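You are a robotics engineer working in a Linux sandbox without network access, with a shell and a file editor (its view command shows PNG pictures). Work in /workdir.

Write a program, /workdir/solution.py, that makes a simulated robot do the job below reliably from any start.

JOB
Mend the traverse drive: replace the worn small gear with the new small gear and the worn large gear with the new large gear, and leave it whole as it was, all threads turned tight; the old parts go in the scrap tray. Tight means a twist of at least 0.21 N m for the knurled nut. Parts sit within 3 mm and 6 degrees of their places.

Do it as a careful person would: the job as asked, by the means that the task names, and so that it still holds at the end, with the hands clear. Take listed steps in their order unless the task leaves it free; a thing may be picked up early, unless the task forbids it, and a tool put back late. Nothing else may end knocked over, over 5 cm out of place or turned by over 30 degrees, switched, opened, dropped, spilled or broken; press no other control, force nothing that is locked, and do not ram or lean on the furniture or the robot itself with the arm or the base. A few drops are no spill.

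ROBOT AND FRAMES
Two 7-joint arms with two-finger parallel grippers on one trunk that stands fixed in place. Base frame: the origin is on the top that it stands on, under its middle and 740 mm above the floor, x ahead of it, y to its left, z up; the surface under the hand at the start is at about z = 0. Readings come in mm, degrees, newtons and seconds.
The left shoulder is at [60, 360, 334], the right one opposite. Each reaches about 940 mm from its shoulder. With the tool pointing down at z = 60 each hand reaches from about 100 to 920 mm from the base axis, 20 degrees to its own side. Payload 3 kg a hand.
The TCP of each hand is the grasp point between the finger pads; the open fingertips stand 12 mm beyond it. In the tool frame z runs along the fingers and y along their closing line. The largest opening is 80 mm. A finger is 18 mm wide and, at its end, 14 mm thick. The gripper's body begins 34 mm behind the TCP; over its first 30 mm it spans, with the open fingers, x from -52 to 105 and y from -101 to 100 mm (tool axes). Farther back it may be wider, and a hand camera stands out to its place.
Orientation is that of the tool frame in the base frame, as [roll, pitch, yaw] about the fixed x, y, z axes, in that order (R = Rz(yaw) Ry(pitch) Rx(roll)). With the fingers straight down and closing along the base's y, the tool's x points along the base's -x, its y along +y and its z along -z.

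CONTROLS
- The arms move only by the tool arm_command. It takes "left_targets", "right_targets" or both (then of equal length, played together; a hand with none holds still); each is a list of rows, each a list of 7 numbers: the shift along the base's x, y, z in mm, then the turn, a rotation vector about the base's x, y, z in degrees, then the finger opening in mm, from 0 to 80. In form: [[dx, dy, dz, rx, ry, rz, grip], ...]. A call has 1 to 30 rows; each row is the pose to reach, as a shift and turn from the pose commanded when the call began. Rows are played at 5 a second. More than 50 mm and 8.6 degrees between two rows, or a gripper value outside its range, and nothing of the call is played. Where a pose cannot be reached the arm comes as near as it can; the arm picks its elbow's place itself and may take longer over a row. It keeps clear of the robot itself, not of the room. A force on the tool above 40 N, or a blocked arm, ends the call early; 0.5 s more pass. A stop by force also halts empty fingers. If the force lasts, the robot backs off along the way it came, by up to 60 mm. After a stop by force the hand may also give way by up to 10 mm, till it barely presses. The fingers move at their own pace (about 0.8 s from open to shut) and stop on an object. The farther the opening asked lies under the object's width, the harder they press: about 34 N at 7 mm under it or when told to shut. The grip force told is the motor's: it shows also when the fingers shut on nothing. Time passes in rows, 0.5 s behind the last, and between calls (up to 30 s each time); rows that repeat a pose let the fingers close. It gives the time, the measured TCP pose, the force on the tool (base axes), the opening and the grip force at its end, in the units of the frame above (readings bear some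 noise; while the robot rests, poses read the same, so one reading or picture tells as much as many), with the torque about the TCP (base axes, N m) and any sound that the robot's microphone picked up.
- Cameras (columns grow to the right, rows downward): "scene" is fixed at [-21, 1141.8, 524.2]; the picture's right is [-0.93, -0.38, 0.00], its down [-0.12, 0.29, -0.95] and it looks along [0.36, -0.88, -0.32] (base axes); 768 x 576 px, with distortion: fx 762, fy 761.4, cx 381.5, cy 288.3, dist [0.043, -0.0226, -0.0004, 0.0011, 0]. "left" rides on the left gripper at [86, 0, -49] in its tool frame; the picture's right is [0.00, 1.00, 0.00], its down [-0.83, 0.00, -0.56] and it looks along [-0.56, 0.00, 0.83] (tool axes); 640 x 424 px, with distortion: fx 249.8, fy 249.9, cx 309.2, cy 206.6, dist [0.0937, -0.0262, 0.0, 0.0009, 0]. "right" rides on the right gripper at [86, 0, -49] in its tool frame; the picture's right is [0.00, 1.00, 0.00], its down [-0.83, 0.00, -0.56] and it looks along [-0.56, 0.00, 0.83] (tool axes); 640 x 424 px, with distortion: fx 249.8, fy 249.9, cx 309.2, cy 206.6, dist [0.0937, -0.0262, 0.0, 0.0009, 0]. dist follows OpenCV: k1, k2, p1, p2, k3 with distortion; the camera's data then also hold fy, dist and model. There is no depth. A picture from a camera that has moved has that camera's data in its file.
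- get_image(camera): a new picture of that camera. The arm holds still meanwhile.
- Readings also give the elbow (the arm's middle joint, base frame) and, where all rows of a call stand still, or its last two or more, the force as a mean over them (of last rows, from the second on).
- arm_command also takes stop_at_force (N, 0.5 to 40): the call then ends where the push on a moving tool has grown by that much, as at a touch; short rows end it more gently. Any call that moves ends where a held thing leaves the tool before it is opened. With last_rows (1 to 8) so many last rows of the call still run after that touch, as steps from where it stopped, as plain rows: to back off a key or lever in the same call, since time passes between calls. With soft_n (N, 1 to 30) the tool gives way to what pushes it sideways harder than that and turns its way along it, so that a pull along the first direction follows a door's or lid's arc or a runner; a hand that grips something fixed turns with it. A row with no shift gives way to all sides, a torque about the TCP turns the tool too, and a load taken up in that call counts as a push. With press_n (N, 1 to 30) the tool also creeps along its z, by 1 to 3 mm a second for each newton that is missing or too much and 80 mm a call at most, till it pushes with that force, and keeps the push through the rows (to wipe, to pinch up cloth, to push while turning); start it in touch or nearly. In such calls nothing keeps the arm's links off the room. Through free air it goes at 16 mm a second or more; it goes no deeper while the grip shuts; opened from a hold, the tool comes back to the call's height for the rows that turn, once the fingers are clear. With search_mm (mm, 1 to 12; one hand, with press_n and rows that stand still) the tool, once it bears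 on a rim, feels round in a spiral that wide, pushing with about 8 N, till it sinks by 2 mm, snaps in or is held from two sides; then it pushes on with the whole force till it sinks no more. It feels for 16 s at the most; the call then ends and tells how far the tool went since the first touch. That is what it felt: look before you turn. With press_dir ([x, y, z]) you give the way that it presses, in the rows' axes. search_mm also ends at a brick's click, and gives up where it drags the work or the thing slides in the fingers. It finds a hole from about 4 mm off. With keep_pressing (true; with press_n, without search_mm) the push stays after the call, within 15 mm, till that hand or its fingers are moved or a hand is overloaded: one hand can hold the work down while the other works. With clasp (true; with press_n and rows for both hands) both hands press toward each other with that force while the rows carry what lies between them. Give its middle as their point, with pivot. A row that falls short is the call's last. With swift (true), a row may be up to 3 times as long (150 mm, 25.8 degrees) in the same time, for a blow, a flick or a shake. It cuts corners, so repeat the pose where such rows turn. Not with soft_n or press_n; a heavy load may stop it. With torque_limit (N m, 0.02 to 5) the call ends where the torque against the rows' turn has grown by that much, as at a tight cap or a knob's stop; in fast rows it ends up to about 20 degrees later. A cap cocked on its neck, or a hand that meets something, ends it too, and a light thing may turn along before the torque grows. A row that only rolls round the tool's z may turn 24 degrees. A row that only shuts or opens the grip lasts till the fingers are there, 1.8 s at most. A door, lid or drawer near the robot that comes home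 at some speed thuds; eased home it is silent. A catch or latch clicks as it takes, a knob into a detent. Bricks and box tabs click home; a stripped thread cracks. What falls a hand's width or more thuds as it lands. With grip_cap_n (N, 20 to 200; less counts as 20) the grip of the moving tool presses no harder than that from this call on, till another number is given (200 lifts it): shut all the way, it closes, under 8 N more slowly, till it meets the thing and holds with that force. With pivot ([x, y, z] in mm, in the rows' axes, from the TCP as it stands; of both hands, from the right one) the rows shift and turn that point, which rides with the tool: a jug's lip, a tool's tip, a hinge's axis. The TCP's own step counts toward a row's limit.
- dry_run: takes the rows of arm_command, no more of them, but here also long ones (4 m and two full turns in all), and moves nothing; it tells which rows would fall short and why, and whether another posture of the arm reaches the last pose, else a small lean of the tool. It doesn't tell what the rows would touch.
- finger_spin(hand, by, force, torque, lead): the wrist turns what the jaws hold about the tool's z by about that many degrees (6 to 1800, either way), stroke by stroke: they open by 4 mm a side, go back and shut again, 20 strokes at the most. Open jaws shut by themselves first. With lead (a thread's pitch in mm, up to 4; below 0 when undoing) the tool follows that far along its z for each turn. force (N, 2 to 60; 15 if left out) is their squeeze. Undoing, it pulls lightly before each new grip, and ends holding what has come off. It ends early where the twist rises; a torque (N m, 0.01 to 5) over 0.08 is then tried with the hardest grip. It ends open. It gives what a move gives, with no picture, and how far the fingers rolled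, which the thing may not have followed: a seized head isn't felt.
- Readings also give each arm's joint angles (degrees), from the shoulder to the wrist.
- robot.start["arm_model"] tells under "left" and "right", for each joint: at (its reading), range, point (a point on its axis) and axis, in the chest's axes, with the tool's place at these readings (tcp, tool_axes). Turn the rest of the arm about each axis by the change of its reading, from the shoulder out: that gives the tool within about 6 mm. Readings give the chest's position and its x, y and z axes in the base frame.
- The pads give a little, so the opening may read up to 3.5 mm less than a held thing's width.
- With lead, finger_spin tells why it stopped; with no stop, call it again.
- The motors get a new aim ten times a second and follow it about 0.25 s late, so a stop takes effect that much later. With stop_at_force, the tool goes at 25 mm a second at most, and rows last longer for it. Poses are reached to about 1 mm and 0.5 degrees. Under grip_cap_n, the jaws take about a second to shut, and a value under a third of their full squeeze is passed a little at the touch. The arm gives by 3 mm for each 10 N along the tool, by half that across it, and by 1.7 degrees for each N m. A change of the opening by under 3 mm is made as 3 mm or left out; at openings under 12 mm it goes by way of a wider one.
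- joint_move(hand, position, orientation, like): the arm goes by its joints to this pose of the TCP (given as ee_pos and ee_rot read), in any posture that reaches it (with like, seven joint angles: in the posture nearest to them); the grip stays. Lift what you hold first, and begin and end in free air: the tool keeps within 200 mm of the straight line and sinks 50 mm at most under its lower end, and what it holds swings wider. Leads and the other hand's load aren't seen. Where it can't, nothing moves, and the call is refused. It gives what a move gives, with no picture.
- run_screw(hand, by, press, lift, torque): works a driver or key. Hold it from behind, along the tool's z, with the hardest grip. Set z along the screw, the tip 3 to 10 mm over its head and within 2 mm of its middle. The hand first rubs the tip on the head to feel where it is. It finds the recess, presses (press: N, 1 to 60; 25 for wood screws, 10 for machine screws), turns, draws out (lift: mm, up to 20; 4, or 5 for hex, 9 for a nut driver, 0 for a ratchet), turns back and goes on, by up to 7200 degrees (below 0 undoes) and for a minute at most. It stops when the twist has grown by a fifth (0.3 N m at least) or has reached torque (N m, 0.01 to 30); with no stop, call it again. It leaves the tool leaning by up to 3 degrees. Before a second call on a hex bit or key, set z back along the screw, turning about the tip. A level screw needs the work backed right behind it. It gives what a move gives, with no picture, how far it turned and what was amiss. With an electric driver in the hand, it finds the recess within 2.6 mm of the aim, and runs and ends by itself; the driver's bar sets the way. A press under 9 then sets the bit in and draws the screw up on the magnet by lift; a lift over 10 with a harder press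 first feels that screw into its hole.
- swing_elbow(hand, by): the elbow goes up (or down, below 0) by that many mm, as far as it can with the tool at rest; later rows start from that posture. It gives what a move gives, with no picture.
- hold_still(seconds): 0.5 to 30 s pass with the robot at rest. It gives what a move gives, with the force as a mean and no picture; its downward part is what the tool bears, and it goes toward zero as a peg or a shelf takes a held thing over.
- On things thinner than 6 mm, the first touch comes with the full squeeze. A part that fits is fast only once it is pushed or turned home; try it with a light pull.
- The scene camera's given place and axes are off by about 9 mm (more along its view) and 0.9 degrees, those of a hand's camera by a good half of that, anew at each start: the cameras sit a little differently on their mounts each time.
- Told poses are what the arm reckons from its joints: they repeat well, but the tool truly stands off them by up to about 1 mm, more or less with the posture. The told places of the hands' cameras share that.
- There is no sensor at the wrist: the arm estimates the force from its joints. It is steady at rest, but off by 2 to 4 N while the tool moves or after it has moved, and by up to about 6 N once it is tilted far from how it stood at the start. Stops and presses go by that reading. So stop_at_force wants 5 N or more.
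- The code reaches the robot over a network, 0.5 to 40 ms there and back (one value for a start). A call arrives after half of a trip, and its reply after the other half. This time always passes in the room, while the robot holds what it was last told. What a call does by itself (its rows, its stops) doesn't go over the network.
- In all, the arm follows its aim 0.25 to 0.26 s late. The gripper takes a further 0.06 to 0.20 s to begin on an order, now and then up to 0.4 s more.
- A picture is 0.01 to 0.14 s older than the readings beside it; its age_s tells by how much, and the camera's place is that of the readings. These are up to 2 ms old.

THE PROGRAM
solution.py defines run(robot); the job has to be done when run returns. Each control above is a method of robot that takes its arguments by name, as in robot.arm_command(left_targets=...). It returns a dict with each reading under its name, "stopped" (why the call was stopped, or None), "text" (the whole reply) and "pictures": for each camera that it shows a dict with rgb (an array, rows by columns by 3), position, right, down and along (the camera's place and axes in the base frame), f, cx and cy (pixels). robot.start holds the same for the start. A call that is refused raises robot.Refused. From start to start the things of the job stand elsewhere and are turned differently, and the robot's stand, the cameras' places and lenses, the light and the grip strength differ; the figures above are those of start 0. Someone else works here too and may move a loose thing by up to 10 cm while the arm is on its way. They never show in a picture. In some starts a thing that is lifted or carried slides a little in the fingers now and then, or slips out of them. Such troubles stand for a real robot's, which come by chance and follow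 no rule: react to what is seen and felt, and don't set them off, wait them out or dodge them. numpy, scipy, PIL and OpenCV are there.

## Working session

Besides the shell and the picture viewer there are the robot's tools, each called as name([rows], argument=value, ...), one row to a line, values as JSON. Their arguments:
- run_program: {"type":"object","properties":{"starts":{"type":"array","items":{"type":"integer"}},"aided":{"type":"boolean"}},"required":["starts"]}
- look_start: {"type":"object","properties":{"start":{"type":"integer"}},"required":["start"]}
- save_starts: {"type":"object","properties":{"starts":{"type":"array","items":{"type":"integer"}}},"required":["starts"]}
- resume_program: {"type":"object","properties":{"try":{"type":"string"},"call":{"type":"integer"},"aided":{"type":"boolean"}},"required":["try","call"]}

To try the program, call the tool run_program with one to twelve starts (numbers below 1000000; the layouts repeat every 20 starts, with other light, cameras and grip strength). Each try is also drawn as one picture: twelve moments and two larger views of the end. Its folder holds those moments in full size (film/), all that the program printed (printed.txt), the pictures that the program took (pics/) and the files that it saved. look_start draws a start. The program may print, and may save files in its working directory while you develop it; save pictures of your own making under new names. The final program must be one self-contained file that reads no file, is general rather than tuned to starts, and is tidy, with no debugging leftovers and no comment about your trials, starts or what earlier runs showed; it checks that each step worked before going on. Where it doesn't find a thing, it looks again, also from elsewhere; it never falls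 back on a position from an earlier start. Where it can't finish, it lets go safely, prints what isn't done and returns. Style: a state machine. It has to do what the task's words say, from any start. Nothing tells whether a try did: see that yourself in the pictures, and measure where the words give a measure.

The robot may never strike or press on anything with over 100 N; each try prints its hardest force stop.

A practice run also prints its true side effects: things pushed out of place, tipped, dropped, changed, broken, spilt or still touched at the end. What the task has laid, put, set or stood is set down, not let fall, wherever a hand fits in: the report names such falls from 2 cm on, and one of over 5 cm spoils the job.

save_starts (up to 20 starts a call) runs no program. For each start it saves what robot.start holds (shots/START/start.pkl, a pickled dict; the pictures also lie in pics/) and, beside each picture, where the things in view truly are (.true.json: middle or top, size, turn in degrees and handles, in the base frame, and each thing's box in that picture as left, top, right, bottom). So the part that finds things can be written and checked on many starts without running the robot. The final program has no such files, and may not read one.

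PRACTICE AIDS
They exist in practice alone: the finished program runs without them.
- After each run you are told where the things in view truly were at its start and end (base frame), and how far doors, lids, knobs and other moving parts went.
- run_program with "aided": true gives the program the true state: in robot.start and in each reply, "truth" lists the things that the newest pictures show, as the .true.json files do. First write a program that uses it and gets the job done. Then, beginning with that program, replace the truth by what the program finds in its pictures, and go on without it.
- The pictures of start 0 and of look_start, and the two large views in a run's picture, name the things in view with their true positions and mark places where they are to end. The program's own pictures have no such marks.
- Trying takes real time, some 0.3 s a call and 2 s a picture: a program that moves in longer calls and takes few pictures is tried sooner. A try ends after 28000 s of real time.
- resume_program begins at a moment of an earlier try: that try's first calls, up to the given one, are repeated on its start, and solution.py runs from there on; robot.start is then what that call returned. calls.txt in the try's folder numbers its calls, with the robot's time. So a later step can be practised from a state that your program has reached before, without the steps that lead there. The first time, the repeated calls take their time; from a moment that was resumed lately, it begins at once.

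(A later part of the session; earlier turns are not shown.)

```bash
cd /workdir && cat src/a_core.py src/c_parts.py src/e_bench.py
```

```text
"""Mends the traverse drive: swaps the two worn gears for the new ones and closes the drive again.

Lengths are in mm, angles in degrees, forces in N, all in the robot's base frame unless a name says otherwise.
"""
import contextlib
import copy
import itertools
from dataclasses import dataclass, replace
from enum import Enum, auto

import cv2
import numpy as np
from scipy.ndimage import binary_fill_holes
from scipy.optimize import least_squares, minimize
from scipy.spatial import cKDTree
from scipy.spatial.transform import Rotation

# ---------------------------------------------------------------- geometry

UP = np.array([0.0, 0.0, 1.0])


def turn(rotvec):
    return Rotation.from_rotvec(np.asarray(rotvec, float), degrees=True).as_matrix()


def rotvec_of(matrix):
    return Rotation.from_matrix(matrix).as_rotvec(degrees=True)


def yawed(angle):
    return turn([0, 0, angle])


def wrap(angle):
    return (angle + 180) % 360 - 180


def bearing(vector):
    return float(np.degrees(np.arctan2(vector[1], vector[0])))


def apart(a, b):
    """Distance of two places as seen from above."""
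    return float(np.hypot(a[0] - b[0], a[1] - b[1]))


def leaning_to(axis):
    """The least rotation that takes the vertical to the given axis."""
    pivot = np.cross(UP, axis)
    angle = np.degrees(np.arctan2(np.linalg.norm(pivot), axis[2]))
    return turn(pivot / np.linalg.norm(pivot) * angle if np.linalg.norm(pivot) > 1e-9 else [angle, 0, 0])


def pointing_down(heading, tilt=0.0):
    """Tool axes with the camera on the side of the heading; a tilt leans the body away from that side."""
    return yawed(heading) @ turn([180, 0, 0]) @ turn([0, tilt, 0])


def heading_of(tool_axes):
    return bearing(tool_axes[:, 1]) + 90


class Pose:
    def __init__(self, p=(0, 0, 0), R=None):
        self.p = np.array(p, float)
        self.R = np.eye(3) if R is None else R

    def __call__(self, points):
        return np.asarray(points, float) @ self.R.T + self.p

    def __mul__(self, other):
        return Pose(self(other.p), self.R @ other.R)

    def inv(self):
        return Pose(-self.R.T @ self.p, self.R.T)

    def shifted(self, by):
        return Pose(self.p + by, self.R)

    def at_height(self, z):
        return Pose([self.p[0], self.p[1], z], self.R)

    def nudged(self, step):
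        """Shifted by step[:3] and turned about its own origin by step[3:]."""
        return Pose(self.p + step[:3], turn(step[3:]) @ self.R)

    def is_near(self, other, distance, angle):
        return np.linalg.norm(self.p - other.p) < distance and np.linalg.norm(rotvec_of(self.R @ other.R.T)) < angle

    @property
    def axis(self):
        return self.R[:, 2]

    @property
    def tilt(self):
        return float(np.degrees(np.arccos(np.clip(self.R[2, 2], -1, 1))))

    @property
    def yaw(self):
        return bearing(self.R[:, 0])


class Box:
    def __init__(self, xs, ys, zs, margin=0.0):
        spans = np.array([xs, ys, zs], float)
        self.middle, self.half = spans.mean(1), np.abs(spans[:, 1] - spans[:, 0]) / 2 + margin

    def distance(self, points):
        excess = np.abs(points - self.middle) - self.half
        return np.linalg.norm(np.maximum(excess, 0), axis=-1) + np.minimum(excess.max(-1), 0)

    def skin(self, pitch):
        lines = [np.linspace(m - h, m + h, int(2 * h / pitch) + 2) for m, h in zip(self.middle, self.half)]
        points = np.array(list(itertools.product(*lines)))
        return points[self.distance(points) > -1e-6]


class Cylinder:
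    def __init__(self, radius, zs, x=0.0, y=0.0):
        self.radius, self.middle, self.half = radius, np.array([x, y, np.mean(zs)]), abs(zs[1] - zs[0]) / 2

    def distance(self, points):
        q = points - self.middle
        across, along = np.hypot(q[..., 0], q[..., 1]) - self.radius, np.abs(q[..., 2]) - self.half
        return np.hypot(np.maximum(across, 0), np.maximum(along, 0)) + np.minimum(np.maximum(across, along), 0)

    def skin(self, pitch):
        angles = np.linspace(0, 2 * np.pi, int(2 * np.pi * self.radius / pitch) + 8, endpoint=False)
        heights = np.linspace(-self.half, self.half, int(2 * self.half / pitch) + 2)
        return self.middle + [[self.radius * np.cos(a), self.radius * np.sin(a), z] for z in heights for a in angles]


class Placed:
    """A solid at a pose."""

    def __init__(self, solid, pose):
        self.solid, self.pose, self.back = solid, pose, pose.inv()

    def distance(self, points):
        return self.solid.distance(self.back(points))

    def skin(self, pitch):
        return self.pose(self.solid.skin(pitch))


@dataclass
class Edge:
    """A line on a thing at which a colour channel falls in the outward direction."""
    points: np.ndarray
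    along: np.ndarray
    outward: np.ndarray
    channel: str
    weight: float = 1.0
    outline: bool = False  # shows only where the wall under it faces away from the camera

    def placed(self, pose):
        return replace(self, points=pose(self.points), along=self.along @ pose.R.T, outward=self.outward @ pose.R.T)


def circle(radius, z, channel, x=0.0, y=0.0, count=24, hole=False, **rest):
    angles = np.linspace(0, 2 * np.pi, count, endpoint=False)
    radial = np.c_[np.cos(angles), np.sin(angles), np.zeros(count)]
    return Edge(radial * radius + [x, y, z], np.cross(UP, radial), -radial if hole else radial, channel, **rest)


def rectangle(xs, ys, z, channel, count=6, **rest):
    corners = np.array([[xs[0], ys[0], z], [xs[1], ys[0], z], [xs[1], ys[1], z], [xs[0], ys[1], z]], float)
    shares = np.linspace(0.15, 0.85, count)[:, None]
    sides = [(a, b - a) for a, b in zip(corners, np.roll(corners, -1, 0))]
    along = np.vstack([np.tile(d / np.linalg.norm(d), (count, 1)) for _, d in sides])
    return Edge(np.vstack([a + shares * d for a, d in sides]), along, np.cross(along, UP), channel, **rest)


@dataclass
class Patch:
    """Points on a thing that have a colour, or (with a weight below 0) points beside it that don't."""
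    points: np.ndarray
    colour: str
    weight: float = 1.0

    def placed(self, pose):
        return replace(self, points=pose(self.points))


def ring(radius, z, x=0.0, y=0.0, count=12):
    return circle(radius, z, "", x, y, count).points


def frame(xs, ys, z, count=7):
    return rectangle(xs, ys, z, "", count).points


class Shape:
    """What a thing looks like and the room it takes, in its own frame."""

    def __init__(self, solids, edges=(), patches=()):
        self.solids, self.edges, self.patches = list(solids), list(edges), list(patches)
        self._skins = {}

    def distance(self, points):
        return np.min([solid.distance(points) for solid in self.solids], axis=0)

    def skins(self, pitch):
        """Points spread over the surface of each solid."""
        if pitch not in self._skins:
            self._skins[pitch] = [solid.skin(pitch) for solid in self.solids]
        return self._skins[pitch]

    def skin(self, pitch):
        return np.vstack(self.skins(pitch))

    def joined(self, others):
        """This shape with others, each given with its pose."""
        whole = Shape(self.solids, self.edges, self.patches)
        for shape, pose in others:
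            whole.solids += [Placed(solid, pose) for solid in shape.solids]
            whole.edges += [edge.placed(pose) for edge in shape.edges]
            whole.patches += [patch.placed(pose) for patch in shape.patches]
        return whole


# ---------------------------------------------------------------- the things
# The drive's frame lies on the table under its middle, with y toward the pinion's end.

STUD_Y, SMALL_Y, LARGE_Y, PINION_Y = 94.0, 11.7, -34.5, 46.0
GEAR_Z, BRIDGE_Z, NUT_Z = 18.0, 44.0, 51.0  # where the undersides rest
SHAFT_TOP, STUD_TOP = 52.0, 66.0
THREAD_PITCH, THREAD_LENGTH = 1.25, 8.5

PINION = Shape([Cylinder(16, (18, 28), y=PINION_Y), Cylinder(8, (28, 42), y=PINION_Y)])
PLATE = Shape(
    [Box((-48, 48), (-122, 122), (0, 13.5)), *PINION.solids]
    + [Cylinder(4, (14, SHAFT_TOP - 2), y=y) for y in (SMALL_Y, LARGE_Y, PINION_Y)]
    + [solid for y in (STUD_Y, -STUD_Y) for solid in (Cylinder(11, (14, 44), y=y), Cylinder(4, (44, STUD_TOP), y=y))],
    [circle(5, 14.5, "grey", x, y, count=12) for x in (-36, 36) for y in (-107.9, 107.9)]
    + [rectangle((-44, -28), (59.9, 79.9), 14.5, "yellow"),
       rectangle((-47.8, 47.8), (-121.7, 121.7), 11, "teal", count=10, weight=0.3, outline=True)],
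    [Patch(np.array([[x, y, 14] for x in (-43, 43) for y in range(-96, 49, 16)], float), "teal"),
     Patch(ring(4, 14, -36, 70, 4), "yellow"), Patch(frame((-58, 58), (-132, 132), 7), "teal", -0.5)])

TRAY = Shape(
    [Box((s * 87, s * 95), (-75, 75), (0, 35)) for s in (-1, 1)]
    + [Box((-95, 95), (s * 67, s * 75), (0, 35)) for s in (-1, 1)],
    [rectangle((-94.6, 94.6), (-74.6, 74.6), 34.4, "red", count=10, outline=True),
     rectangle((-94.8, 94.8), (-74.8, 74.8), 0.5, "red", count=10)],
    [Patch(frame((-92, 92), (-72, 72), 35), "red"), Patch(frame((-92, 92), (-72, 72), 2), "red"),
     Patch(frame((-101, 101), (-81, 81), 35), "red", -0.5), Patch(frame((-101, 101), (-81, 81), 0), "red", -0.5)])
TRAY_FLOOR = 4.0

BOARD = Shape(
    [Box((-85, 85), (-50, 50), (0, 12)), Cylinder(3.5, (12, 24), x=-40), Cylinder(3.5, (12, 24), x=40)],
    patches=[Patch(frame((-82, 82), (-47, 47), 12), "wood"), Patch(frame((-88, 88), (-53, 53), 12), "wood", -0.5)])

LEAFLET_LEAN = Pose(R=turn([0, 27, 0]))  # its frame lies at the middle of its foot, with x behind it
LEAFLET_ROOM = Shape([Placed(Box((0, 6), (-210, 210), (12, 300), margin=12), LEAFLET_LEAN),
                      Box((0, 193), (-210, 210), (0, 4)), Box((135, 193), (-210, 210), (0, 265), margin=12)])
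LEAFLET = Shape(
    [Placed(Box((0, 6), (-210, 210), (18, 300)), LEAFLET_LEAN), Box((15, 193), (-210, 210), (0, 4)),
     Box((135, 193), (-210, 210), (0, 265))],
    patches=[Patch(LEAFLET_LEAN([[0, y, 9] for y in range(-200, 201, 25)]
                                + [[0, y, z] for y in (-202, 202) for z in range(30, 151, 20)]), "white"),
             Patch(np.array([[-9, y, 0] for y in range(-200, 201, 25)], float), "white", -1),
             Patch(LEAFLET_LEAN([[0, y, z] for y in (-220, 220) for z in range(10, 131, 20)]), "white", -1)])


@dataclass
class Grip:
    at: tuple  # where on the part the TCP goes
    width: float  # between the jaws
    slack: float = 4.5  # by which the jaws may shut further on it

    @property
    def opening(self):
        """Of the jaws when they go round the part."""
        return self.width + 16


@dataclass
class Kind:
    """A sort of part. Its frame lies at the middle of its underside."""
    shape: Shape
    colour: str
    radius: float  # of the coloured disc by which it is spotted
    height: float
    grip: Grip
    rim: Grip = None  # by which a round part is taken when it has tipped over
    held_shape: Shape = None  # if only some of its edges show well between the fingers

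    @property
    def is_round(self):
        return self.rim is not None

    @property
    def headings(self):
        """With which a hand can take it."""
        return range(0, 360, 15 if self.is_round else 180)


def gear_kind(root, colour, channel):
    solids = [Cylinder(root - 0.5, (0, 9.7)), Cylinder(root + 3, (0, 7)), Cylinder(9.3, (9.7, 23))]
    bore, hub = circle(4.25, 23.3, channel, count=16, hole=True, weight=2), circle(9.75, 23.3, channel)
    patches = [Patch(ring(root - 3.5, 10), colour), Patch(ring(7, 23.3, count=6), colour)]
    return Kind(Shape(solids, [bore, hub, circle(root, 10, channel, count=48)], patches), colour, root + 1, 23.3,
                Grip((0, 0, 24), 19.0), Grip((0, 0, 5), 2 * root + 6, slack=2 * root),
                held_shape=Shape(solids, [bore, circle(root + 0.3, 10, channel, count=48)]))


NEW_SMALL, NEW_LARGE = (gear_kind(root, "white", "light") for root in (17.7, 23.6))
WORN_SMALL, WORN_LARGE = (gear_kind(root, "brown", "brown") for root in (17.7, 23.6))

NUT = Kind(
    Shape([Cylinder(14.2, (6.5, 15)), Cylinder(9, (0.5, 5))],
          [circle(14.7, 15.65, "red", count=32, outline=True), circle(4.6, 16, "red", count=16, hole=True),
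           circle(14.87, 6, "red", count=32), circle(10, 0, "red", count=32)],
          [Patch(ring(10, 16), "red")]),
    "red", 15.0, 15.7, Grip((0, 0, 15), 29.0), Grip((0, 0, 11), 29.0, slack=23))

KNOB_Y, MARK = -11.5, np.array([0, 69, 7.0])
BRIDGE = Kind(
    Shape([Box((-16, 16), (-110, 110), (0, 6.8)), Box((-9, 9), (KNOB_Y - 10, KNOB_Y + 10), (7, 26))],
          [circle(4.6, 7.35, "light", y=y, count=12, hole=True) for y in (SMALL_Y, LARGE_Y, PINION_Y, STUD_Y, -STUD_Y)]
          + [rectangle((-13.9, 13.9), (60.3, 77.9), 7.35, "yellow"),
             rectangle((-16.2, 16.2), (-110, 110), 7.35, "light", count=10, weight=0.5)],
          [Patch(ring(6, 0, count=8) + MARK, "yellow"), Patch(frame((-11, 11), (-106, 106), 7, count=11), "blue", -0.5),
           Patch(frame((-23, 23), (-117, 117), 3, count=11), "blue", 0.25)]),
    "yellow", 9.0, 26.0, Grip((0, KNOB_Y, 22), 20.0))


def finger_shape(opening):
    """The two fingers, in the tool's frame."""
    links = ((9, -1, 14, (-10, 12)), (10, 7, 20, (-24, -8)), (11, 10, 27, (-45, -22)))
    return Shape([Box((-half, half), (s * (opening / 2 + near), s * (opening / 2 + far)), zs)
                  for s in (-1, 1) for half, near, far, zs in links])


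GRIPPER_BODY = Shape([  # the hand, the box on its back, the camera, its stalk and the wrist
    Box((-34, 34), (-107, 107), (-165, -34)), Box((-55, -30), (-28, 28), (-105, -41)),
    Box((68, 109), (-21, 21), (-82, -33)), Box((30, 90), (-10, 10), (-118, -56)), Cylinder(72, (-330, -115))])


# ---------------------------------------------------------------- what is known of the bench


class Place(Enum):
    MOUNTED = auto()
    STARTED = auto()  # a nut on its thread, not tight
    HELD = auto()
    LOOSE = auto()
    ASTRAY = auto()  # fallen, or not where it was left
    SCRAPPED = auto()


@dataclass(eq=False)
class Part:
    name: str
    kind: Kind
    seat: Pose  # in the drive's frame
    place: Place
    pose: Pose = None  # where it was last seen, when off the drive

    @property
    def tip(self):
        """The height of the shaft or the studs that it goes onto."""
        return STUD_TOP if self.seat.p[2] > GEAR_Z else SHAFT_TOP

    @property
    def may_be_tipped(self):
        return self.place is Place.ASTRAY and self.kind.is_round


TRUNK = Shape([Cylinder(50, (0, 70)), Cylinder(38, (70, 450))])
ARM_BASES = Shape([Cylinder(90, (0, 140), x=55, y=y) for y in (-360, 360)])


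class Bench:
    def __init__(self):
        self.drive = self.tray = self.board = self.leaflet = None
        self.overviews, self.taken_spots = [], []
        self.decoys = []  # poses at which something looked like a lost part from afar only
        self.nuts = [Part(f"nut at the {end} end", NUT, Pose([0, y, NUT_Z]), Place.MOUNTED)
                     for end, y in (("far", -STUD_Y), ("pinion's", STUD_Y))]
        self.bridge = Part("bridge", BRIDGE, Pose([0, 0, BRIDGE_Z]), Place.MOUNTED)
        self.worn = [Part("worn small gear", WORN_SMALL, Pose([0, SMALL_Y, GEAR_Z]), Place.MOUNTED),
                     Part("worn large gear", WORN_LARGE, Pose([0, LARGE_Y, GEAR_Z]), Place.MOUNTED)]
        self.new = [Part("new small gear", NEW_SMALL, Pose([0, SMALL_Y, GEAR_Z]), Place.LOOSE),
                    Part("new large gear", NEW_LARGE, Pose([0, LARGE_Y, GEAR_Z]), Place.LOOSE)]
        self.parts = [*self.nuts, self.bridge, *self.worn, *self.new]

    def assembly(self, but=None):
        """The drive as it now stands."""
        return PLATE.joined((part.kind.shape, part.seat) for part in self.parts
                            if part.place is Place.MOUNTED and part is not but)

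    def lying(self, but=None):
        return [part for part in self.parts
                if part.place in (Place.LOOSE, Place.ASTRAY, Place.SCRAPPED) and part.pose and part is not but]

    def obstacles(self, but=None):
        """Points on everything that a hand has to keep off."""
        things = [(TRUNK, Pose()), (self.assembly(but), self.drive), (TRAY, self.tray), (BOARD, self.board),
                  (LEAFLET_ROOM, self.leaflet)] + [(part.kind.shape, part.pose) for part in self.lying(but)]
        return np.vstack([pose(shape.skin(14.0 if shape is LEAFLET_ROOM else 8.0)) for shape, pose in things if pose])

    def whereabouts(self, part):
        """A part's pose, if it rests at a known place."""
        return self.drive * part.seat if part.place is Place.MOUNTED else part.pose if part in self.lying() else None

    def uncluttered(self, view, part=None):
        """A view without the things that could be taken for a part."""
        things = [(LEAFLET, self.leaflet), (TRAY, self.tray if part in self.nuts else None)]
        if part and part.may_be_tipped:
            white = part in self.new
            things += [(other.kind.shape, self.whereabouts(other)) for other in self.parts if other is not part
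                       and (other.kind.colour == part.kind.colour or white and other is self.bridge)]
            things += [(ARM_BASES, Pose()), (TRUNK, Pose())] * white + [(PINION, self.drive)] * (part in self.worn)
        return view.without([(shape, pose) for shape, pose in things if pose])

    def read_overviews(self, drive_too=False):
        """Finds the large things in the overviews."""
        self.leaflet = locate(LEAFLET, self.overviews, "white", 30, (8e3, 3e5), 220, range(-45, 46, 6)) or self.leaflet
        views, whole = [self.uncluttered(view) for view in self.overviews], self.assembly()
        if drive_too:
            shape = Shape(whole.solids, whole.edges, PLATE.patches)
            self.drive = locate(shape, views, "teal", 14, (3e3, 3e4), 45, range(0, 360, 10))
        self.board = locate(BOARD, views, "wood", 12, (6e3, 25e3), 40, range(0, 180, 10)) or self.board
        tray = locate(TRAY, views, "red", 20, (8e3, 6e4), 50, range(0, 180, 10))
        if tray:
            self.tray, _ = fit(TRAY, tray, views, (8, 8, 0, 0, 0, 4), slide=9)

    def spot(self, part, views, least):
        """The poses at which the views show a loose part, the likeliest first."""
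        alike = [other for other in self.parts if other is not part and other.kind.colour == part.kind.colour]
        rivals = [other for other in alike if other.kind is not part.kind and not part.may_be_tipped]
        taken = self.decoys + [self.whereabouts(other) for other in alike
                               if other.place is Place.MOUNTED or other in self.lying() and other not in rivals]
        finder = tipped_sightings if part.may_be_tipped else sightings
        found = [(support, pose, kind) for view in views for kind in (other.kind for other in (part, *rivals))
                 for pose, support in finder(kind, self.uncluttered(view, part))]
        poses = []
        for support, pose, kind in sorted(found, key=lambda entry: -entry[0]):
            if support > least and all(apart(pose.p, known.p) > 25 for known in taken):
                taken.append(pose)
                poses += [pose] if kind is part.kind else []
        return poses

    def review(self, view, but):
        """Follows the loose parts that a view shows to have been moved."""
        for part in self.lying(but):
            if part.place is Place.LOOSE and coloured_share(part.kind.shape, part.pose, view) < 0.7:
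                nearby = (pose for pose in self.spot(part, [view], 0.8) if apart(pose.p, part.pose.p) < 130)
                part.pose = next(nearby, part.pose)

    def bare(self, points):
        """Which points of the table the overviews show bare."""
        bare = np.zeros(points.shape[:-1], bool)
        for view in self.overviews:
            pixels = view.project(points)
            bare |= view.shows(pixels) & (view.sample(view.mask("table"), pixels) > 0.5)
        return bare

    def free_spots(self, kind):
        """Poses on the bare table with room all round for a part."""
        places = np.array([[x, y, 0] for x in range(140, 581, 20) for y in range(-340, 441, 20)], float)
        taken = np.vstack([self.obstacles(), *self.taken_spots])
        nearest = cKDTree(taken[taken[:, 2] < 40, :2])
        spots = []
        for yaw in (0,) if kind.is_round else self.drive.yaw + np.arange(0, 360, 30):
            points = places[:, None] + footprint(kind) @ yawed(yaw).T
            free = self.bare(points).all(1) & (nearest.query(points[..., :2])[0].min(1) > 15)
            spots += [Pose(place, yawed(yaw)) for place in places[free]]
        return spots

    def tray_spots(self):
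        places = itertools.product(range(-52, 53, 13), range(-32, 33, 16), [TRAY_FLOOR])
        return [self.tray * Pose(place) for place in places if self.tray]

    def over_drive(self, point):
        x, y, _ = self.drive.inv()(point)
        return abs(x) < 60 and abs(y) < 135

    def in_tray(self, point):
        x, y, z = self.tray.inv()(point)
        return abs(x) < 80 and abs(y) < 60 and z < 36


def footprint(kind):
    """Points of the table that have to be bare for a part to be put there."""
    if kind.is_round:
        return np.vstack([ring(kind.radius + 16, 0, count=16), ring(kind.radius / 2, 0, count=6)])
    return np.array([[x, y, 0] for x in (-28, 0, 28) for y in range(-125, 126, 25)], float)
```

```bash
cd /workdir && cat src/b_view.py src/d_find.py; cat dev/hooks.py
```

```text
# ---------------------------------------------------------------- pictures

TABLE_RGB = np.array([100.0, 130.0, 170.0])
CHANNELS = {"light": [0.4, 0.5, 0.1], "red": [1, -0.5, -0.5], "yellow": [0.5, 0.5, -1], "teal": [-1, 1, 0],
            "grey": [1, -1, 0], "brown": [1.2, 1.2, -1.8]}
COLOURS = {  # spans of red over blue and of red over green, and the least brightness
    "table": ((0.36, 0.77), (0.55, 0.89), 30), "white": ((0.8, 1.09), (0.86, 1.05), 70),
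    "wood": ((1.12, 1.6), (1.0, 1.25), 70), "teal": ((0.0, 0.35), (0.0, 0.48), 30),
    "red": ((2.2, 999), (2.1, 999), 25), "yellow": ((2.2, 999), (0.9, 1.32), 60),
    "brown": ((2.0, 999), (1.1, 2.0), 25), "blue": ((0.0, 0.74), (0.0, 0.89), 30)}


def tool_pose(reading, side):
    angles = Rotation.from_euler("xyz", reading[side + "_ee_rot"], degrees=True)
    return Pose(reading[side + "_ee_pos"], angles.as_matrix())


class View:
    """A hand camera's picture, balanced on the table's colour, with where it was taken from."""

    def __init__(self, picture, tool, opening, mount):
        self.tool, self.opening, self.mount = tool, opening, mount
        axes = Rotation.from_matrix(np.column_stack([picture[k] for k in ("right", "down", "along")]))
        self.told = Pose(picture["position"], axes.as_matrix())
        self.focal = np.array([picture["f"], picture.get("fy", picture["f"])], float)
        self.centre = np.array([picture["cx"], picture["cy"]], float)
        self.lens = np.array(picture.get("dist", np.zeros(5)), float)
        rgb = cv2.GaussianBlur(np.asarray(picture["rgb"], np.float32), (0, 0), 0.7)
        red, green, blue = (rgb[..., k] + 1 for k in range(3))
        table = (red > 0.4 * blue) & (red < 0.85 * blue) & (green > 0.62 * blue) & (green < 0.93 * blue) & (blue > 50)
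        self.rgb = rgb * (TABLE_RGB / np.median(rgb[table], axis=0) if table.sum() > 2000 else 1)
        self.rgb = self.rgb.astype(np.float32)
        self.size = np.array(rgb.shape[1::-1])
        self._channels, self._masks = {}, {}
        self.place_camera(mount)

    def place_camera(self, mount):
        """Takes the camera to sit off its told place by the given pose."""
        self.mount, self.camera = mount, self.told * mount
        self.hidden = self.cover(finger_shape(self.opening), self.tool, margin=3)

    def without(self, things, margin=3):
        """This view with some things blanked out, each given as shape and pose."""
        view = copy.copy(self)
        for shape, pose in things:
            view.hidden = view.hidden | self.cover(shape, pose, margin)
        return view

    def from_tool(self):
        """This view with the tool's frame in place of the base frame."""
        view = copy.copy(self)
        view.camera = self.tool.inv() * self.camera
        return view

    def channel(self, name):
        if name not in self._channels:
            self._channels[name] = self.rgb @ np.array(CHANNELS[name], np.float32)
        return self._channels[name]

    def mask(self, colour):
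        if colour not in self._masks:
            over_blue, over_green, least = COLOURS[colour]
            red, green, blue = (self.rgb[..., k] + 2 for k in range(3))
            self._masks[colour] = ((over_blue[0] * blue < red) & (red < over_blue[1] * blue)
                                   & (over_green[0] * green < red) & (red < over_green[1] * green)
                                   & (self.rgb.max(-1) > least)).astype(np.float32)
        return self._masks[colour]

    def project(self, points, camera=None):
        q = (camera or self.camera).inv()(points)
        xy = q[..., :2] / np.maximum(q[..., 2:], 1.0)
        x, y = xy[..., 0], xy[..., 1]
        r2 = np.minimum(x * x + y * y, 3.0)
        k1, k2, p1, p2, k3 = self.lens
        scale = 1 + r2 * (k1 + r2 * (k2 + r2 * k3))
        bent = np.stack([x * scale + 2 * p1 * x * y + p2 * (r2 + 2 * x * x),
                         y * scale + p1 * (r2 + 2 * y * y) + 2 * p2 * x * y], -1)
        return np.clip(bent * self.focal + self.centre, -3000, 3000)

    def on_plane(self, pixel, z):
        """The point at that height which the pixel shows."""
        matrix = np.array([[self.focal[0], 0, self.centre[0]], [0, self.focal[1], self.centre[1]], [0, 0, 1]])
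        xy = cv2.undistortPoints(np.array([[pixel]], float), matrix, self.lens)[0, 0]
        ray = self.camera.R @ np.r_[xy, 1]
        return self.camera.p + ray * (z - self.camera.p[2]) / min(ray[2], -1e-3)

    def scale_at(self, point):
        """Pixels to the mm."""
        return self.focal[0] / max(self.camera.inv()(point)[2], 10.0)

    def sample(self, image, pixels):
        flat = np.asarray(pixels, np.float32).reshape(-1, 2)
        rows = np.resize(flat, (len(flat) // 512 + 1, 512, 2))
        values = cv2.remap(image, rows, None, cv2.INTER_LINEAR, borderMode=cv2.BORDER_REPLICATE)
        return values.reshape(-1, *image.shape[2:])[:len(flat)].reshape(pixels.shape[:-1] + image.shape[2:])

    def shows(self, pixels):
        """Which pixels lie in the picture and are not hidden."""
        inside = np.all((pixels > 2) & (pixels < self.size - 3), axis=-1)
        return inside & (self.sample(self.hidden, pixels) == 0)

    def cover(self, shape, pose, margin=0):
        """The mask of the pixels that a shape covers."""
        mask = np.zeros(self.size[::-1], np.uint8)
        for skin in shape.skins(25.0):
            points = pose(skin)
            points = points[self.camera.inv()(points)[:, 2] > 15]
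            if len(points) > 2:
                cv2.fillConvexPoly(mask, cv2.convexHull(np.round(self.project(points)).astype(np.int32)), 1)
        return cv2.dilate(mask, np.ones((2 * margin + 1,) * 2, np.uint8)) if margin else mask


class Trace:
    """The edges of a shape that one view can show, and where the picture has them."""

    def __init__(self, view, shape, pose):
        self.view = view
        eye = pose.inv()(view.camera.p)
        stack = {k: np.vstack([getattr(e, k) for e in shape.edges]) for k in ("points", "along", "outward")}
        owner = np.concatenate([[k] * len(e.points) for k, e in enumerate(shape.edges)])
        to_eye = eye - stack["points"]
        to_eye /= np.linalg.norm(to_eye, axis=1, keepdims=True)
        sight = stack["points"][:, None] + to_eye[:, None] * np.geomspace(2.5, 70, 16)[:, None]
        keep = (to_eye[:, 2] > 0.15) & (shape.distance(sight).min(1) > 0.2)
        facing = np.sum(to_eye * stack["outward"], 1) > 0.03
        keep &= ~(np.array([e.outline for e in shape.edges])[owner] & facing)
        keep &= view.shows(view.project(pose(stack["points"])))
        self.points, along, outward, self.owner = (a[keep] for a in (*stack.values(), owner))
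        self.pixels = view.project(pose(self.points))
        tangent = view.project(pose(self.points + 0.2 * along)) - self.pixels
        self.normal = tangent[:, ::-1] * [1, -1] / (np.linalg.norm(tangent, axis=1, keepdims=True) + 1e-9)
        side = view.project(pose(self.points + 0.2 * outward)) - self.pixels
        self.normal *= np.where(np.sum(side * self.normal, 1) < 0, -1, 1)[:, None]
        self.channels = np.array([e.channel for e in shape.edges])[self.owner]
        self.weight = np.array([e.weight for e in shape.edges])[self.owner]
        self.found = self.strength = None

    def fall(self, pixels):
        """How much each point's channel falls across the edge, at pixels[point, ...]."""
        fall = np.zeros(pixels.shape[:-1], np.float32)
        normal = self.normal.reshape((-1,) + (1,) * (pixels.ndim - 2) + (2,))
        for name in set(self.channels):
            rows, image = self.channels == name, self.view.channel(name)
            fall[rows] = (self.view.sample(image, pixels[rows] - normal[rows])
                          - self.view.sample(image, pixels[rows] + normal[rows]))
        return fall

    def slide(self, reach):
        """Shifts the whole trace in the picture to where it fits best, and tells how well it does."""
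        if not len(self.points):
            return 0.0
        steps = np.arange(-reach, reach + 0.1, 1.5)
        shifts = np.array(list(itertools.product(steps, steps)))
        score = self.weight @ np.tanh(self.fall(self.pixels[:, None] + shifts) / 25)
        self.pixels = self.pixels + shifts[score.argmax()]
        return float(score.max() / self.weight.sum())

    def snap(self, reach):
        """Looks for each point's edge along its normal."""
        steps = np.arange(-reach - 0.5, reach + 0.6, 0.5)
        fall = self.fall(self.pixels[:, None] + steps[:, None] * self.normal[:, None])
        peak = (fall[:, 1:-1] >= fall[:, :-2]) & (fall[:, 1:-1] > fall[:, 2:])
        best = np.argmax(peak * fall[:, 1:-1] * np.exp(-0.5 * (steps[1:-1] / reach) ** 2), axis=1)
        rows = np.arange(len(best))
        before, top, after = (fall[rows, best + k] for k in range(3))
        offset = steps[best + 1] + np.clip(0.25 * (before - after) / np.minimum(before - 2 * top + after, -1e-6), -1, 1)
        self.found = self.pixels + offset[:, None] * self.normal
        self.strength = np.where(peak[rows, best], np.clip((top - 3) / 15, 0, 1), 0)

    def misses(self, pose, camera=None):
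        return np.sum((self.view.project(pose(self.points), camera) - self.found) * self.normal, 1)

    def residuals(self, pose, camera=None):
        return self.misses(pose, camera) * self.strength * np.sqrt(self.weight)

    def support(self, pose):
        """The weight of the points whose edge lies where the pose puts it."""
        return float(np.sum(self.weight * self.strength * (np.abs(self.misses(pose)) < 1.0)))


def solve(residuals, count):
    """The parameters that make the residuals least; gross ones count for little."""
    def softened(x):
        measured, priors = residuals(x)
        return np.r_[np.sign(measured) * 0.7 * np.sqrt(np.log1p((measured / 0.7) ** 2)), priors]
    return least_squares(softened, np.zeros(count), method="lm", max_nfev=12 * count).x


def fit(shape, pose, views, spread, slide=0.0, reaches=(4, 2.5, 1.5)):
    """Fits a shape's edges to views. spread: how far (x, y, z, three turns) may lie off the pose; 0 holds one fast.

    Gives the pose and the share of the edges in sight that agree with it.
    """
    free, spread, step = np.flatnonzero(spread), np.array(spread, float), np.zeros(6)

    def stepped(x):
        total = step.copy()
        total[free] += x
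        return total

    def residuals(x):
        total = stepped(x)
        at = pose.nudged(total)
        return np.concatenate([trace.residuals(at) for trace in traces]), total[free] / spread[free]

    for round_, reach in enumerate(reaches):
        traces = [trace for trace in (Trace(v, shape, pose.nudged(step)) for v in views) if len(trace.points) > 5]
        if not traces:
            return pose, 0.0
        for trace in traces:
            if slide and round_ == 0:
                trace.slide(slide)
            trace.snap(reach)
        if len(free):
            step = stepped(solve(residuals, len(free)))
    pose = pose.nudged(step)
    least = 0.4 * sum(edge.weight * len(edge.points) for edge in shape.edges)
    return pose, sum(t.support(pose) for t in traces) / sum(max(t.weight.sum(), least) for t in traces)


def best_fit(shape, seeds, views, spread, slide):
    """The best of the fits from several first guesses; an earlier guess wins a near tie."""
    fits = [fit(shape, seed, views, spread, slide=slide) for seed in seeds]
    return next(entry for entry in fits if entry[1] > max(support for _, support in fits) - 0.04)


def calibrate(shape, pose, views):
    """Finds how a camera truly sits on its mount, and the place of a thing on the table, from views all round it."""
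    state = np.zeros(9)

    def unpack(x):
        return Pose().nudged(x[:6]), pose.nudged(np.r_[x[6:8], 0, 0, 0, x[8]])

    def residuals(x):
        mount, at = unpack(state + x)
        priors = (state + x) / [5, 5, 5, 0.5, 0.5, 0.5, 20, 20, 5]
        return np.concatenate([t.residuals(at, t.view.told * mount) for t in traces]), priors

    for slide, reach in ((21, 5), (6, 4), (0, 2.5), (0, 1.5)):
        traces = [Trace(view, shape, unpack(state)[1]) for view in views]
        for trace in traces:
            if slide:
                trace.slide(slide)
            trace.snap(reach)
        state = state + solve(residuals, 9)
        mount, at = unpack(state)
        for view in views:
            view.place_camera(mount)
    return mount, at, min(t.support(at) / max(t.weight.sum(), 1) for t in traces)


# ---------------------------------------------------------------- finding things


def patch_scores(shape, views, turns, places):
    """How well a shape's colour patches agree with views, up to 1, for arrays of rotations and places."""
    scores = seen = 0.0
    for patch in shape.patches:
        points = patch.points @ np.swapaxes(turns, -1, -2) + places[..., None, :]
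        for view in views:
            pixels = view.project(points)
            shown = view.shows(pixels)
            scores = scores + patch.weight * np.sum(shown * (2 * view.sample(view.mask(patch.colour), pixels) - 1), -1)
            seen = seen + abs(patch.weight) * shown.sum(-1)
    return scores / max(seen.max(), 0.5 * sum(abs(patch.weight) * len(patch.points) for patch in shape.patches))


def match(shape, views, centre, reach, yaws):
    """Lays a shape on the table near a point, where its colours agree best with views. Gives the pose and its score."""
    count, yaw_step = int(np.clip(reach / 4, 4, 12)), yaws[1] - yaws[0]
    for _ in range(3):
        steps = np.linspace(-reach, reach, 2 * count + 1)
        places = np.array([[centre[0] + x, centre[1] + y, 0] for x in steps for y in steps])
        scores = patch_scores(shape, views, np.array([[yawed(yaw)] for yaw in yaws]), places)
        k, j = np.unravel_index(scores.argmax(), scores.shape)
        centre, yaw = places[j], yaws[k]
        reach, count, yaw_step = 1.4 * reach / count, 4, yaw_step / 3
        yaws = yaw + yaw_step * np.arange(-3, 4)
    return Pose(centre, yawed(yaw)), float(scores.max())


def blobs(view, colour, z, areas):
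    """The middles of the blobs of a colour whose area at that height lies in a span."""
    mask = cv2.morphologyEx(view.mask(colour).astype(np.uint8), cv2.MORPH_OPEN, np.ones((3, 3), np.uint8))
    mask = cv2.morphologyEx(mask & (view.hidden == 0), cv2.MORPH_CLOSE, np.ones((9, 9), np.uint8))
    _, _, stats, middles = cv2.connectedComponentsWithStats(mask)
    for area, middle in zip(stats[1:, cv2.CC_STAT_AREA], middles[1:]):
        point = view.on_plane(middle, z)
        if areas[0] < area / view.scale_at(point) ** 2 < areas[1] and on_bench(point):
            yield point


def on_bench(point):
    return -20 < point[0] < 780 and abs(point[1]) < 640


def locate(shape, views, colour, z, areas, reach, yaws):
    """The pose of a large thing that stands on the table, or None. Its edges tell it from others of its colour."""
    seeds = []
    for point in (point for view in views for point in blobs(view, colour, z, areas)):
        if all(apart(point, seed) > reach / 2 for seed in seeds):
            seeds.append(point)
    matches = [match(shape, views, seed, reach, yaws) for seed in seeds]
    found = [(score + sum(Trace(view, shape, pose).slide(12) for view in views if shape.edges) / 2, pose)
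             for pose, score in matches if score > 0.25]
    return max(found, key=lambda entry: entry[0])[1] if found else None


def coloured_share(shape, pose, view):
    """The share of a shape's patches in sight that have their colour."""
    hits = []
    for patch in (patch for patch in shape.patches if patch.weight > 0.5):
        pixels = view.project(pose(patch.points))
        hits += list(view.sample(view.mask(patch.colour), pixels)[view.shows(pixels)])
    return float(np.mean(hits)) if len(hits) > 2 else 0.0


def discs(view, kind):
    """The pixels at the middle of the patches that have about a part's colour and size."""
    mask = view.mask(kind.colour).astype(np.uint8) & (view.hidden == 0)
    mask = cv2.morphologyEx(mask, cv2.MORPH_CLOSE, np.ones((3, 3), np.uint8))
    _, labels, stats, middles = cv2.connectedComponentsWithStats(1 - mask, connectivity=4)
    for label, (area, middle) in enumerate(zip(stats[1:, cv2.CC_STAT_AREA], middles[1:]), 1):
        if area < 12 or area < 250 * view.scale_at(view.on_plane(middle, 12)) ** 2:  # a bore or a shadow
            mask[labels == label] = 1
    depth = cv2.distanceTransform(mask, cv2.DIST_L2, 5)
    for _ in range(12):
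        row, column = np.unravel_index(depth.argmax(), depth.shape)
        pixels = float(depth[row, column])
        if pixels < 3:
            return
        cv2.circle(depth, (int(column), int(row)), int(1.7 * pixels) + 1, 0, cv2.FILLED)
        point = view.on_plane((column, row), 12)
        if 0.35 < pixels / view.scale_at(point) / kind.radius < 1.7 and on_bench(point):
            yield column, row


LEANS = [np.eye(3)] + [yawed(way) @ turn([0, tilt, 0]) @ yawed(-way)
                       for tilt, ways in ((15, 6), (28, 10)) for way in np.arange(ways) * 360 / ways]
BAR_TURNS = np.array([yawed(yaw) @ turn([pitch, 0, 0]) for yaw in range(0, 360, 3) for pitch in (0, -11, 11, -22, 22)])


def round_guesses(view, pixel):
    """Poses that put a round part's middle at a pixel."""
    return [Pose(view.on_plane(pixel, z + 11) - 11 * lean[:, 2], lean)
            for z, leans in (*((z, LEANS[:1]) for z in (0, 13, 28, 51)), (9, LEANS[1:])) for lean in leans]


def bridge_guesses(view, pixel):
    """Poses that put the bridge's yellow mark at a pixel and its bar where the picture has one."""
    marks = np.array([[view.on_plane(pixel, z)] for z in (7, 14, 22, 36, 51, 60, 74)])
    places = marks - BAR_TURNS @ MARK
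    sunk = places[..., 2] - 110 * np.abs(BAR_TURNS[:, 2, 1]) < -8
    scores = patch_scores(BRIDGE.shape, [view], BAR_TURNS, places) - sunk
    best = zip(*np.unravel_index(np.argsort(-scores, axis=None)[:24], scores.shape))
    return [Pose(places[k, j], BAR_TURNS[j]) for k, j in best]


def sightings(kind, view):
    """The poses at which a view seems to show a loose part, each with its share of agreeing edges."""
    guesses, spread = (round_guesses, (15, 15, 6, 10, 10, 0)) if kind.is_round else (bridge_guesses, (15,) * 6)
    found = []
    for pixel in discs(view, kind):
        seeds = sorted(guesses(view, pixel), key=lambda seed: -Trace(view, kind.shape, seed).slide(6))[:3]
        fits = [fit(kind.shape, seed, [view], spread, slide=6) for seed in seeds]
        pose, support = max(fits, key=lambda entry: entry[1] - (entry[0].tilt + entry[0].p[2]) / 400)
        found.append((pose, support * min(1.0, coloured_share(kind.shape, pose, view) / 0.6)))
    return found


class Outline:
    """How a round part shows in one view, about a point."""

    def __init__(self, view, kind, point):
        self.view, self.kind = view, kind
        half = int((2 * kind.radius + 8) * view.scale_at(point)) + 4
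        self.corner = np.round(view.project(point)) - half
        grid = self.corner + np.stack(np.meshgrid(*[np.arange(2 * half + 1)] * 2), -1)
        self.shown = view.shows(grid)
        self.mask = binary_fill_holes(view.sample(view.mask(kind.colour), grid) > 0.5) & self.shown
        light = view.sample(view.rgb, grid).max(-1)
        self.dark = np.clip(2.4 - 3 * light / (np.median(light[self.mask]) if self.mask.any() else 1), 0, 1)
        self.border = np.ones((2 * int(8 * view.scale_at(point)) + 1,) * 2, np.uint8)

    def sight_line(self):
        """The way from the camera to the blob in the middle."""
        _, _, stats, middles = cv2.connectedComponentsWithStats(self.mask.astype(np.uint8))
        half = len(self.mask) // 2
        weights = stats[1:, cv2.CC_STAT_AREA] / (1 + (np.linalg.norm(middles[1:] - half, axis=1) / half / 0.3) ** 4)
        middle = middles[1 + weights.argmax()] if len(weights) else half
        line = self.view.on_plane(self.corner + middle, 0) - self.view.camera.p
        return line / np.linalg.norm(line)

    def score(self, pose):
        """About 1 if the part at that pose covers just its colour, with its bore where the picture is dark."""
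        cover = np.zeros(self.mask.shape, np.uint8)
        for skin in self.kind.shape.skins(10.0):
            pixels = np.round((self.view.project(pose(skin)) - self.corner) * 16).astype(np.int32)
            cv2.fillConvexPoly(cover, cv2.convexHull(pixels), 1, cv2.LINE_8, 4)
        inside, near = (cover > 0) & self.shown, cv2.dilate(cover, self.border) > 0
        overlap = np.sum(inside & self.mask) / max(np.sum(inside | (near & self.mask)), 0.8 * cover.sum(), 1)
        eye = pose.inv()(self.view.camera.p)
        bore = self.view.project(pose(ring(3, self.kind.height * (eye[2] > 0), count=6))) - self.corner
        return overlap + 0.3 * abs(eye[2]) / np.linalg.norm(eye) * (self.view.sample(self.dark, bore).mean() - 0.7)


ATTITUDES = [yawed(137.5 * k) @ turn([0, np.degrees(np.arccos(1 - k / 45)), 0]) for k in range(91)]


def fit_outline(kind, views, point):
    """The pose of a round part that lies near a point, whichever way up, and how well the views agree with it."""
    across, target = np.diag([1e-4, 1e-4, 0.02]), np.array([1e-4, 1e-4, 0.02]) * point
    for view in views:
        line = Outline(view, kind, point).sight_line()
        off_line = np.eye(3) - np.outer(line, line)
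        across, target = across + off_line, target + off_line @ view.camera.p
    middle = np.linalg.solve(across, target)
    outlines = [Outline(view, kind, middle) for view in views]

    def pose_at(x, attitude):
        axes = attitude @ turn([4 * x[3], 4 * x[4], 0])
        return Pose(middle + x[:3] - 8.5 * axes[:, 2], axes)

    def cost(x, attitude):
        pose = pose_at(x, attitude)
        lowest = pose(kind.shape.skin(10.0))[:, 2].min()
        unlikely = max(-1 - lowest, 0) / 30 + np.clip(lowest - 1, 0, 5) / 250  # sunk into the table, or above it
        return unlikely - np.mean([outline.score(pose) for outline in outlines])

    seeds = []
    for attitude in sorted(ATTITUDES, key=lambda attitude: cost(np.zeros(5), attitude)):
        if len(seeds) < 5 and all(attitude[:, 2] @ seed[:, 2] < 0.75 for seed in seeds):
            seeds.append(attitude)
    options = {"initial_simplex": 2 * np.eye(6, 5, -1), "maxfev": 160, "xatol": 0.2, "fatol": 0.002}
    fits = [(minimize(cost, np.zeros(5), (seed,), "Nelder-Mead", options=options), seed) for seed in seeds]
    best, seed = min(fits, key=lambda entry: entry[0].fun)
    pose = pose_at(best.x, seed)
    return Pose(pose.p, leaning_to(pose.axis)), -best.fun


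def tipped_sightings(kind, view):
    """Like sightings, for a round part that may lie any way up."""
    return [fit_outline(kind, [view], view.on_plane(pixel, 15)) for pixel in discs(view, kind)]




# ---- dev hooks
import pickle as _pk, time as _time, traceback as _tb
_LOG=open('log.txt','w'); _N={'v':0,'c':0,'t':0.0,'truth':{}}
def _P(p): return None if p is None else f"({p.p[0]:.1f},{p.p[1]:.1f},{p.p[2]:.1f} h{heading_of(p.R) if p.R[2,2]<0 else p.yaw:.1f} t{min(p.tilt,180-p.tilt):.1f})"
def _log(*a): print(f"[{_N['t']:.0f} c{_N['c']}]",*a,file=_LOG,flush=True)
_print=print
def print(*a,**k):
    if 'file' in k: return _print(*a,**k)
    _log('PRINT',*a)
    _print(*a)
_call=Hand.call
def _c(self,control,**k):
    r=_call(self,control,**k); _N['c']+=1; _N['t']=r.get('time_s',_N['t']); _N['last']=r
    for t in r.get('truth') or []:
        if 'centre' in t: _N['truth'][t['name']]=t
    ex=[l for l in r['text'].split('\n') if not l.startswith(('time_s','left_','right_','chest','left joints','right joints'))]
    s=self.side
    if control=='dry_run':
        if 'fall short' in r['text']: _log('  dry short',r['text'][:160].replace('\n',' | '))
    elif control!='get_image':
        o={a:b for a,b in k.items() if not a.endswith('targets') and a!='hand'}
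        _log('  ',control[:6],s[0],len(k.get(s+'_targets',[])),o or '',_P(self.pose),'F',r.get(s+'_wrist_force'),'w',self.width,'q',[int(v) for v in self.readings[s+'_joint angles']],*ex)
    return r
Hand.call=_c
_look=Hand.look
def _l(self):
    v=_look(self); r=_N['last']; _N['v']+=1; v.no=_N['v']
    rec={k:x for k,x in self.readings.items() if k!='pictures'}; rec.update(pic=r['pictures'][self.side],hand=self.side,truth=r.get('truth'),mount=(self.mount.p,self.mount.R),state=_N.get('state'),hold=self.hold and (self.hold.p,self.hold.R),part=self.part and self.part.name)
    _pk.dump(rec,open(f"v{_N['v']:03d}.pkl",'wb')); _log('  view',_N['v']); return v
Hand.look=_l
_enter=Mender.enter
def _e(self,state):
    _N['state']=state.name
    if state.name!='CHOOSE': _log('STATE',state.name,self.steps[0][0].name if self.steps else '')
    try: n=_enter(self,state)
    except (Setback,self.robot.Refused): raise
    except Exception: _log(_tb.format_exc()); raise
    if state.name in('SURVEY','CALIBRATE'):
        b=self.bench; _log('  bench',*map(_P,(b.drive,b.tray,b.board,b.leaflet,b.new[0].pose,b.new[1].pose)),[(h.mount.p.round(1).tolist(),_P(h.drive)) for h in self.hands])
    if state.name in('FIND','PUT_ASIDE','SCRAP','SIZE_UP') and self.steps: _log('  part',_P(self.part.pose))
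    return n
Mender.enter=_e
_fit=fit
_best=best_fit
def best_fit(shape,seeds,views,spread,slide):
    _N['quiet']=1; r=_best(shape,seeds,views,spread,slide); _N['quiet']=0; pose=seeds[0]
    _log('  best v%s'%getattr(views[0],'no',''),_P(pose),'d',(r[0].p-pose.p).round(2).tolist(),'r',rotvec_of(r[0].R@pose.R.T).round(1).tolist(),'s %.2f'%r[1])
    return r
def fit(shape,pose,views,spread,**k):
    r=_fit(shape,pose,views,spread,**k)
    if spread[0]<10 and not _N.get('quiet'): _log('  fit v%s'%getattr(views[0],'no',''),len(shape.edges),_P(pose),'->',_P(r[0]),'d',(r[0].p-pose.p).round(2).tolist(),'r',rotvec_of(r[0].R@pose.R.T).round(1).tolist(),'s %.2f'%r[1])
    return r
_cal=calibrate
def calibrate(*a):
    r=_cal(*a); _log('  calib q %.2f'%r[2]); return r
_sight=sightings
def sightings(kind,view):
    r=_sight(kind,view); _log('  sight v%s'%getattr(view,'no',''),[(_P(p),round(float(s),2)) for p,s in r[:3]]); return r
_fo=fit_outline
def fit_outline(kind,views,point):
    r=_fo(kind,views,point)
    if r[1]>0.55 or len(views)>1: _log('  outline',[getattr(v,'no','') for v in views],_P(r[0]),'tilt %.0f dir %.0f s %.2f'%(r[0].tilt,bearing(r[0].axis),r[1]))
    return r
```

```bash
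cd /workdir && ls; ls tries 2>/dev/null | tail -15; d=$(ls -d */026_start121 2>/dev/null | head -1); echo $d; ls $d | grep -v pkl; cat $d/printed.txt | tail -30; ls $d/film; cat dev/sum.sh
```

```text
__pycache__
build.sh
dev
lay.py
old
pics
runs
shots
solution.py
src
start0
runs/026_start121
calls.txt
film
film.png
log.txt
pics
printed.txt
solution.py
Held up: no hand reaches the seat of the new large gear.
The drive is mended.
00_0s.png
01_25s.png
02_49s.png
03_80s.png
04_186s.png
05_293s.png
06_425s.png
07_617s.png
08_762s.png
09_940s.png
10_1165s.png
11_1400s.png
#!/bin/sh
# sum.sh RUN : per start, time, calls and printed lines
cd /workdir/runs
for d in $1_*; do echo "$d $(tail -1 $d/log.txt | cut -d']' -f1)] $(grep PRINT $d/log.txt | sed 's/PRINT //; s/Held up: //' | cut -c1-${2:-110} | tr '\n' ' ')"; grep -A12 Traceback $d/log.txt | tail -3; done
```

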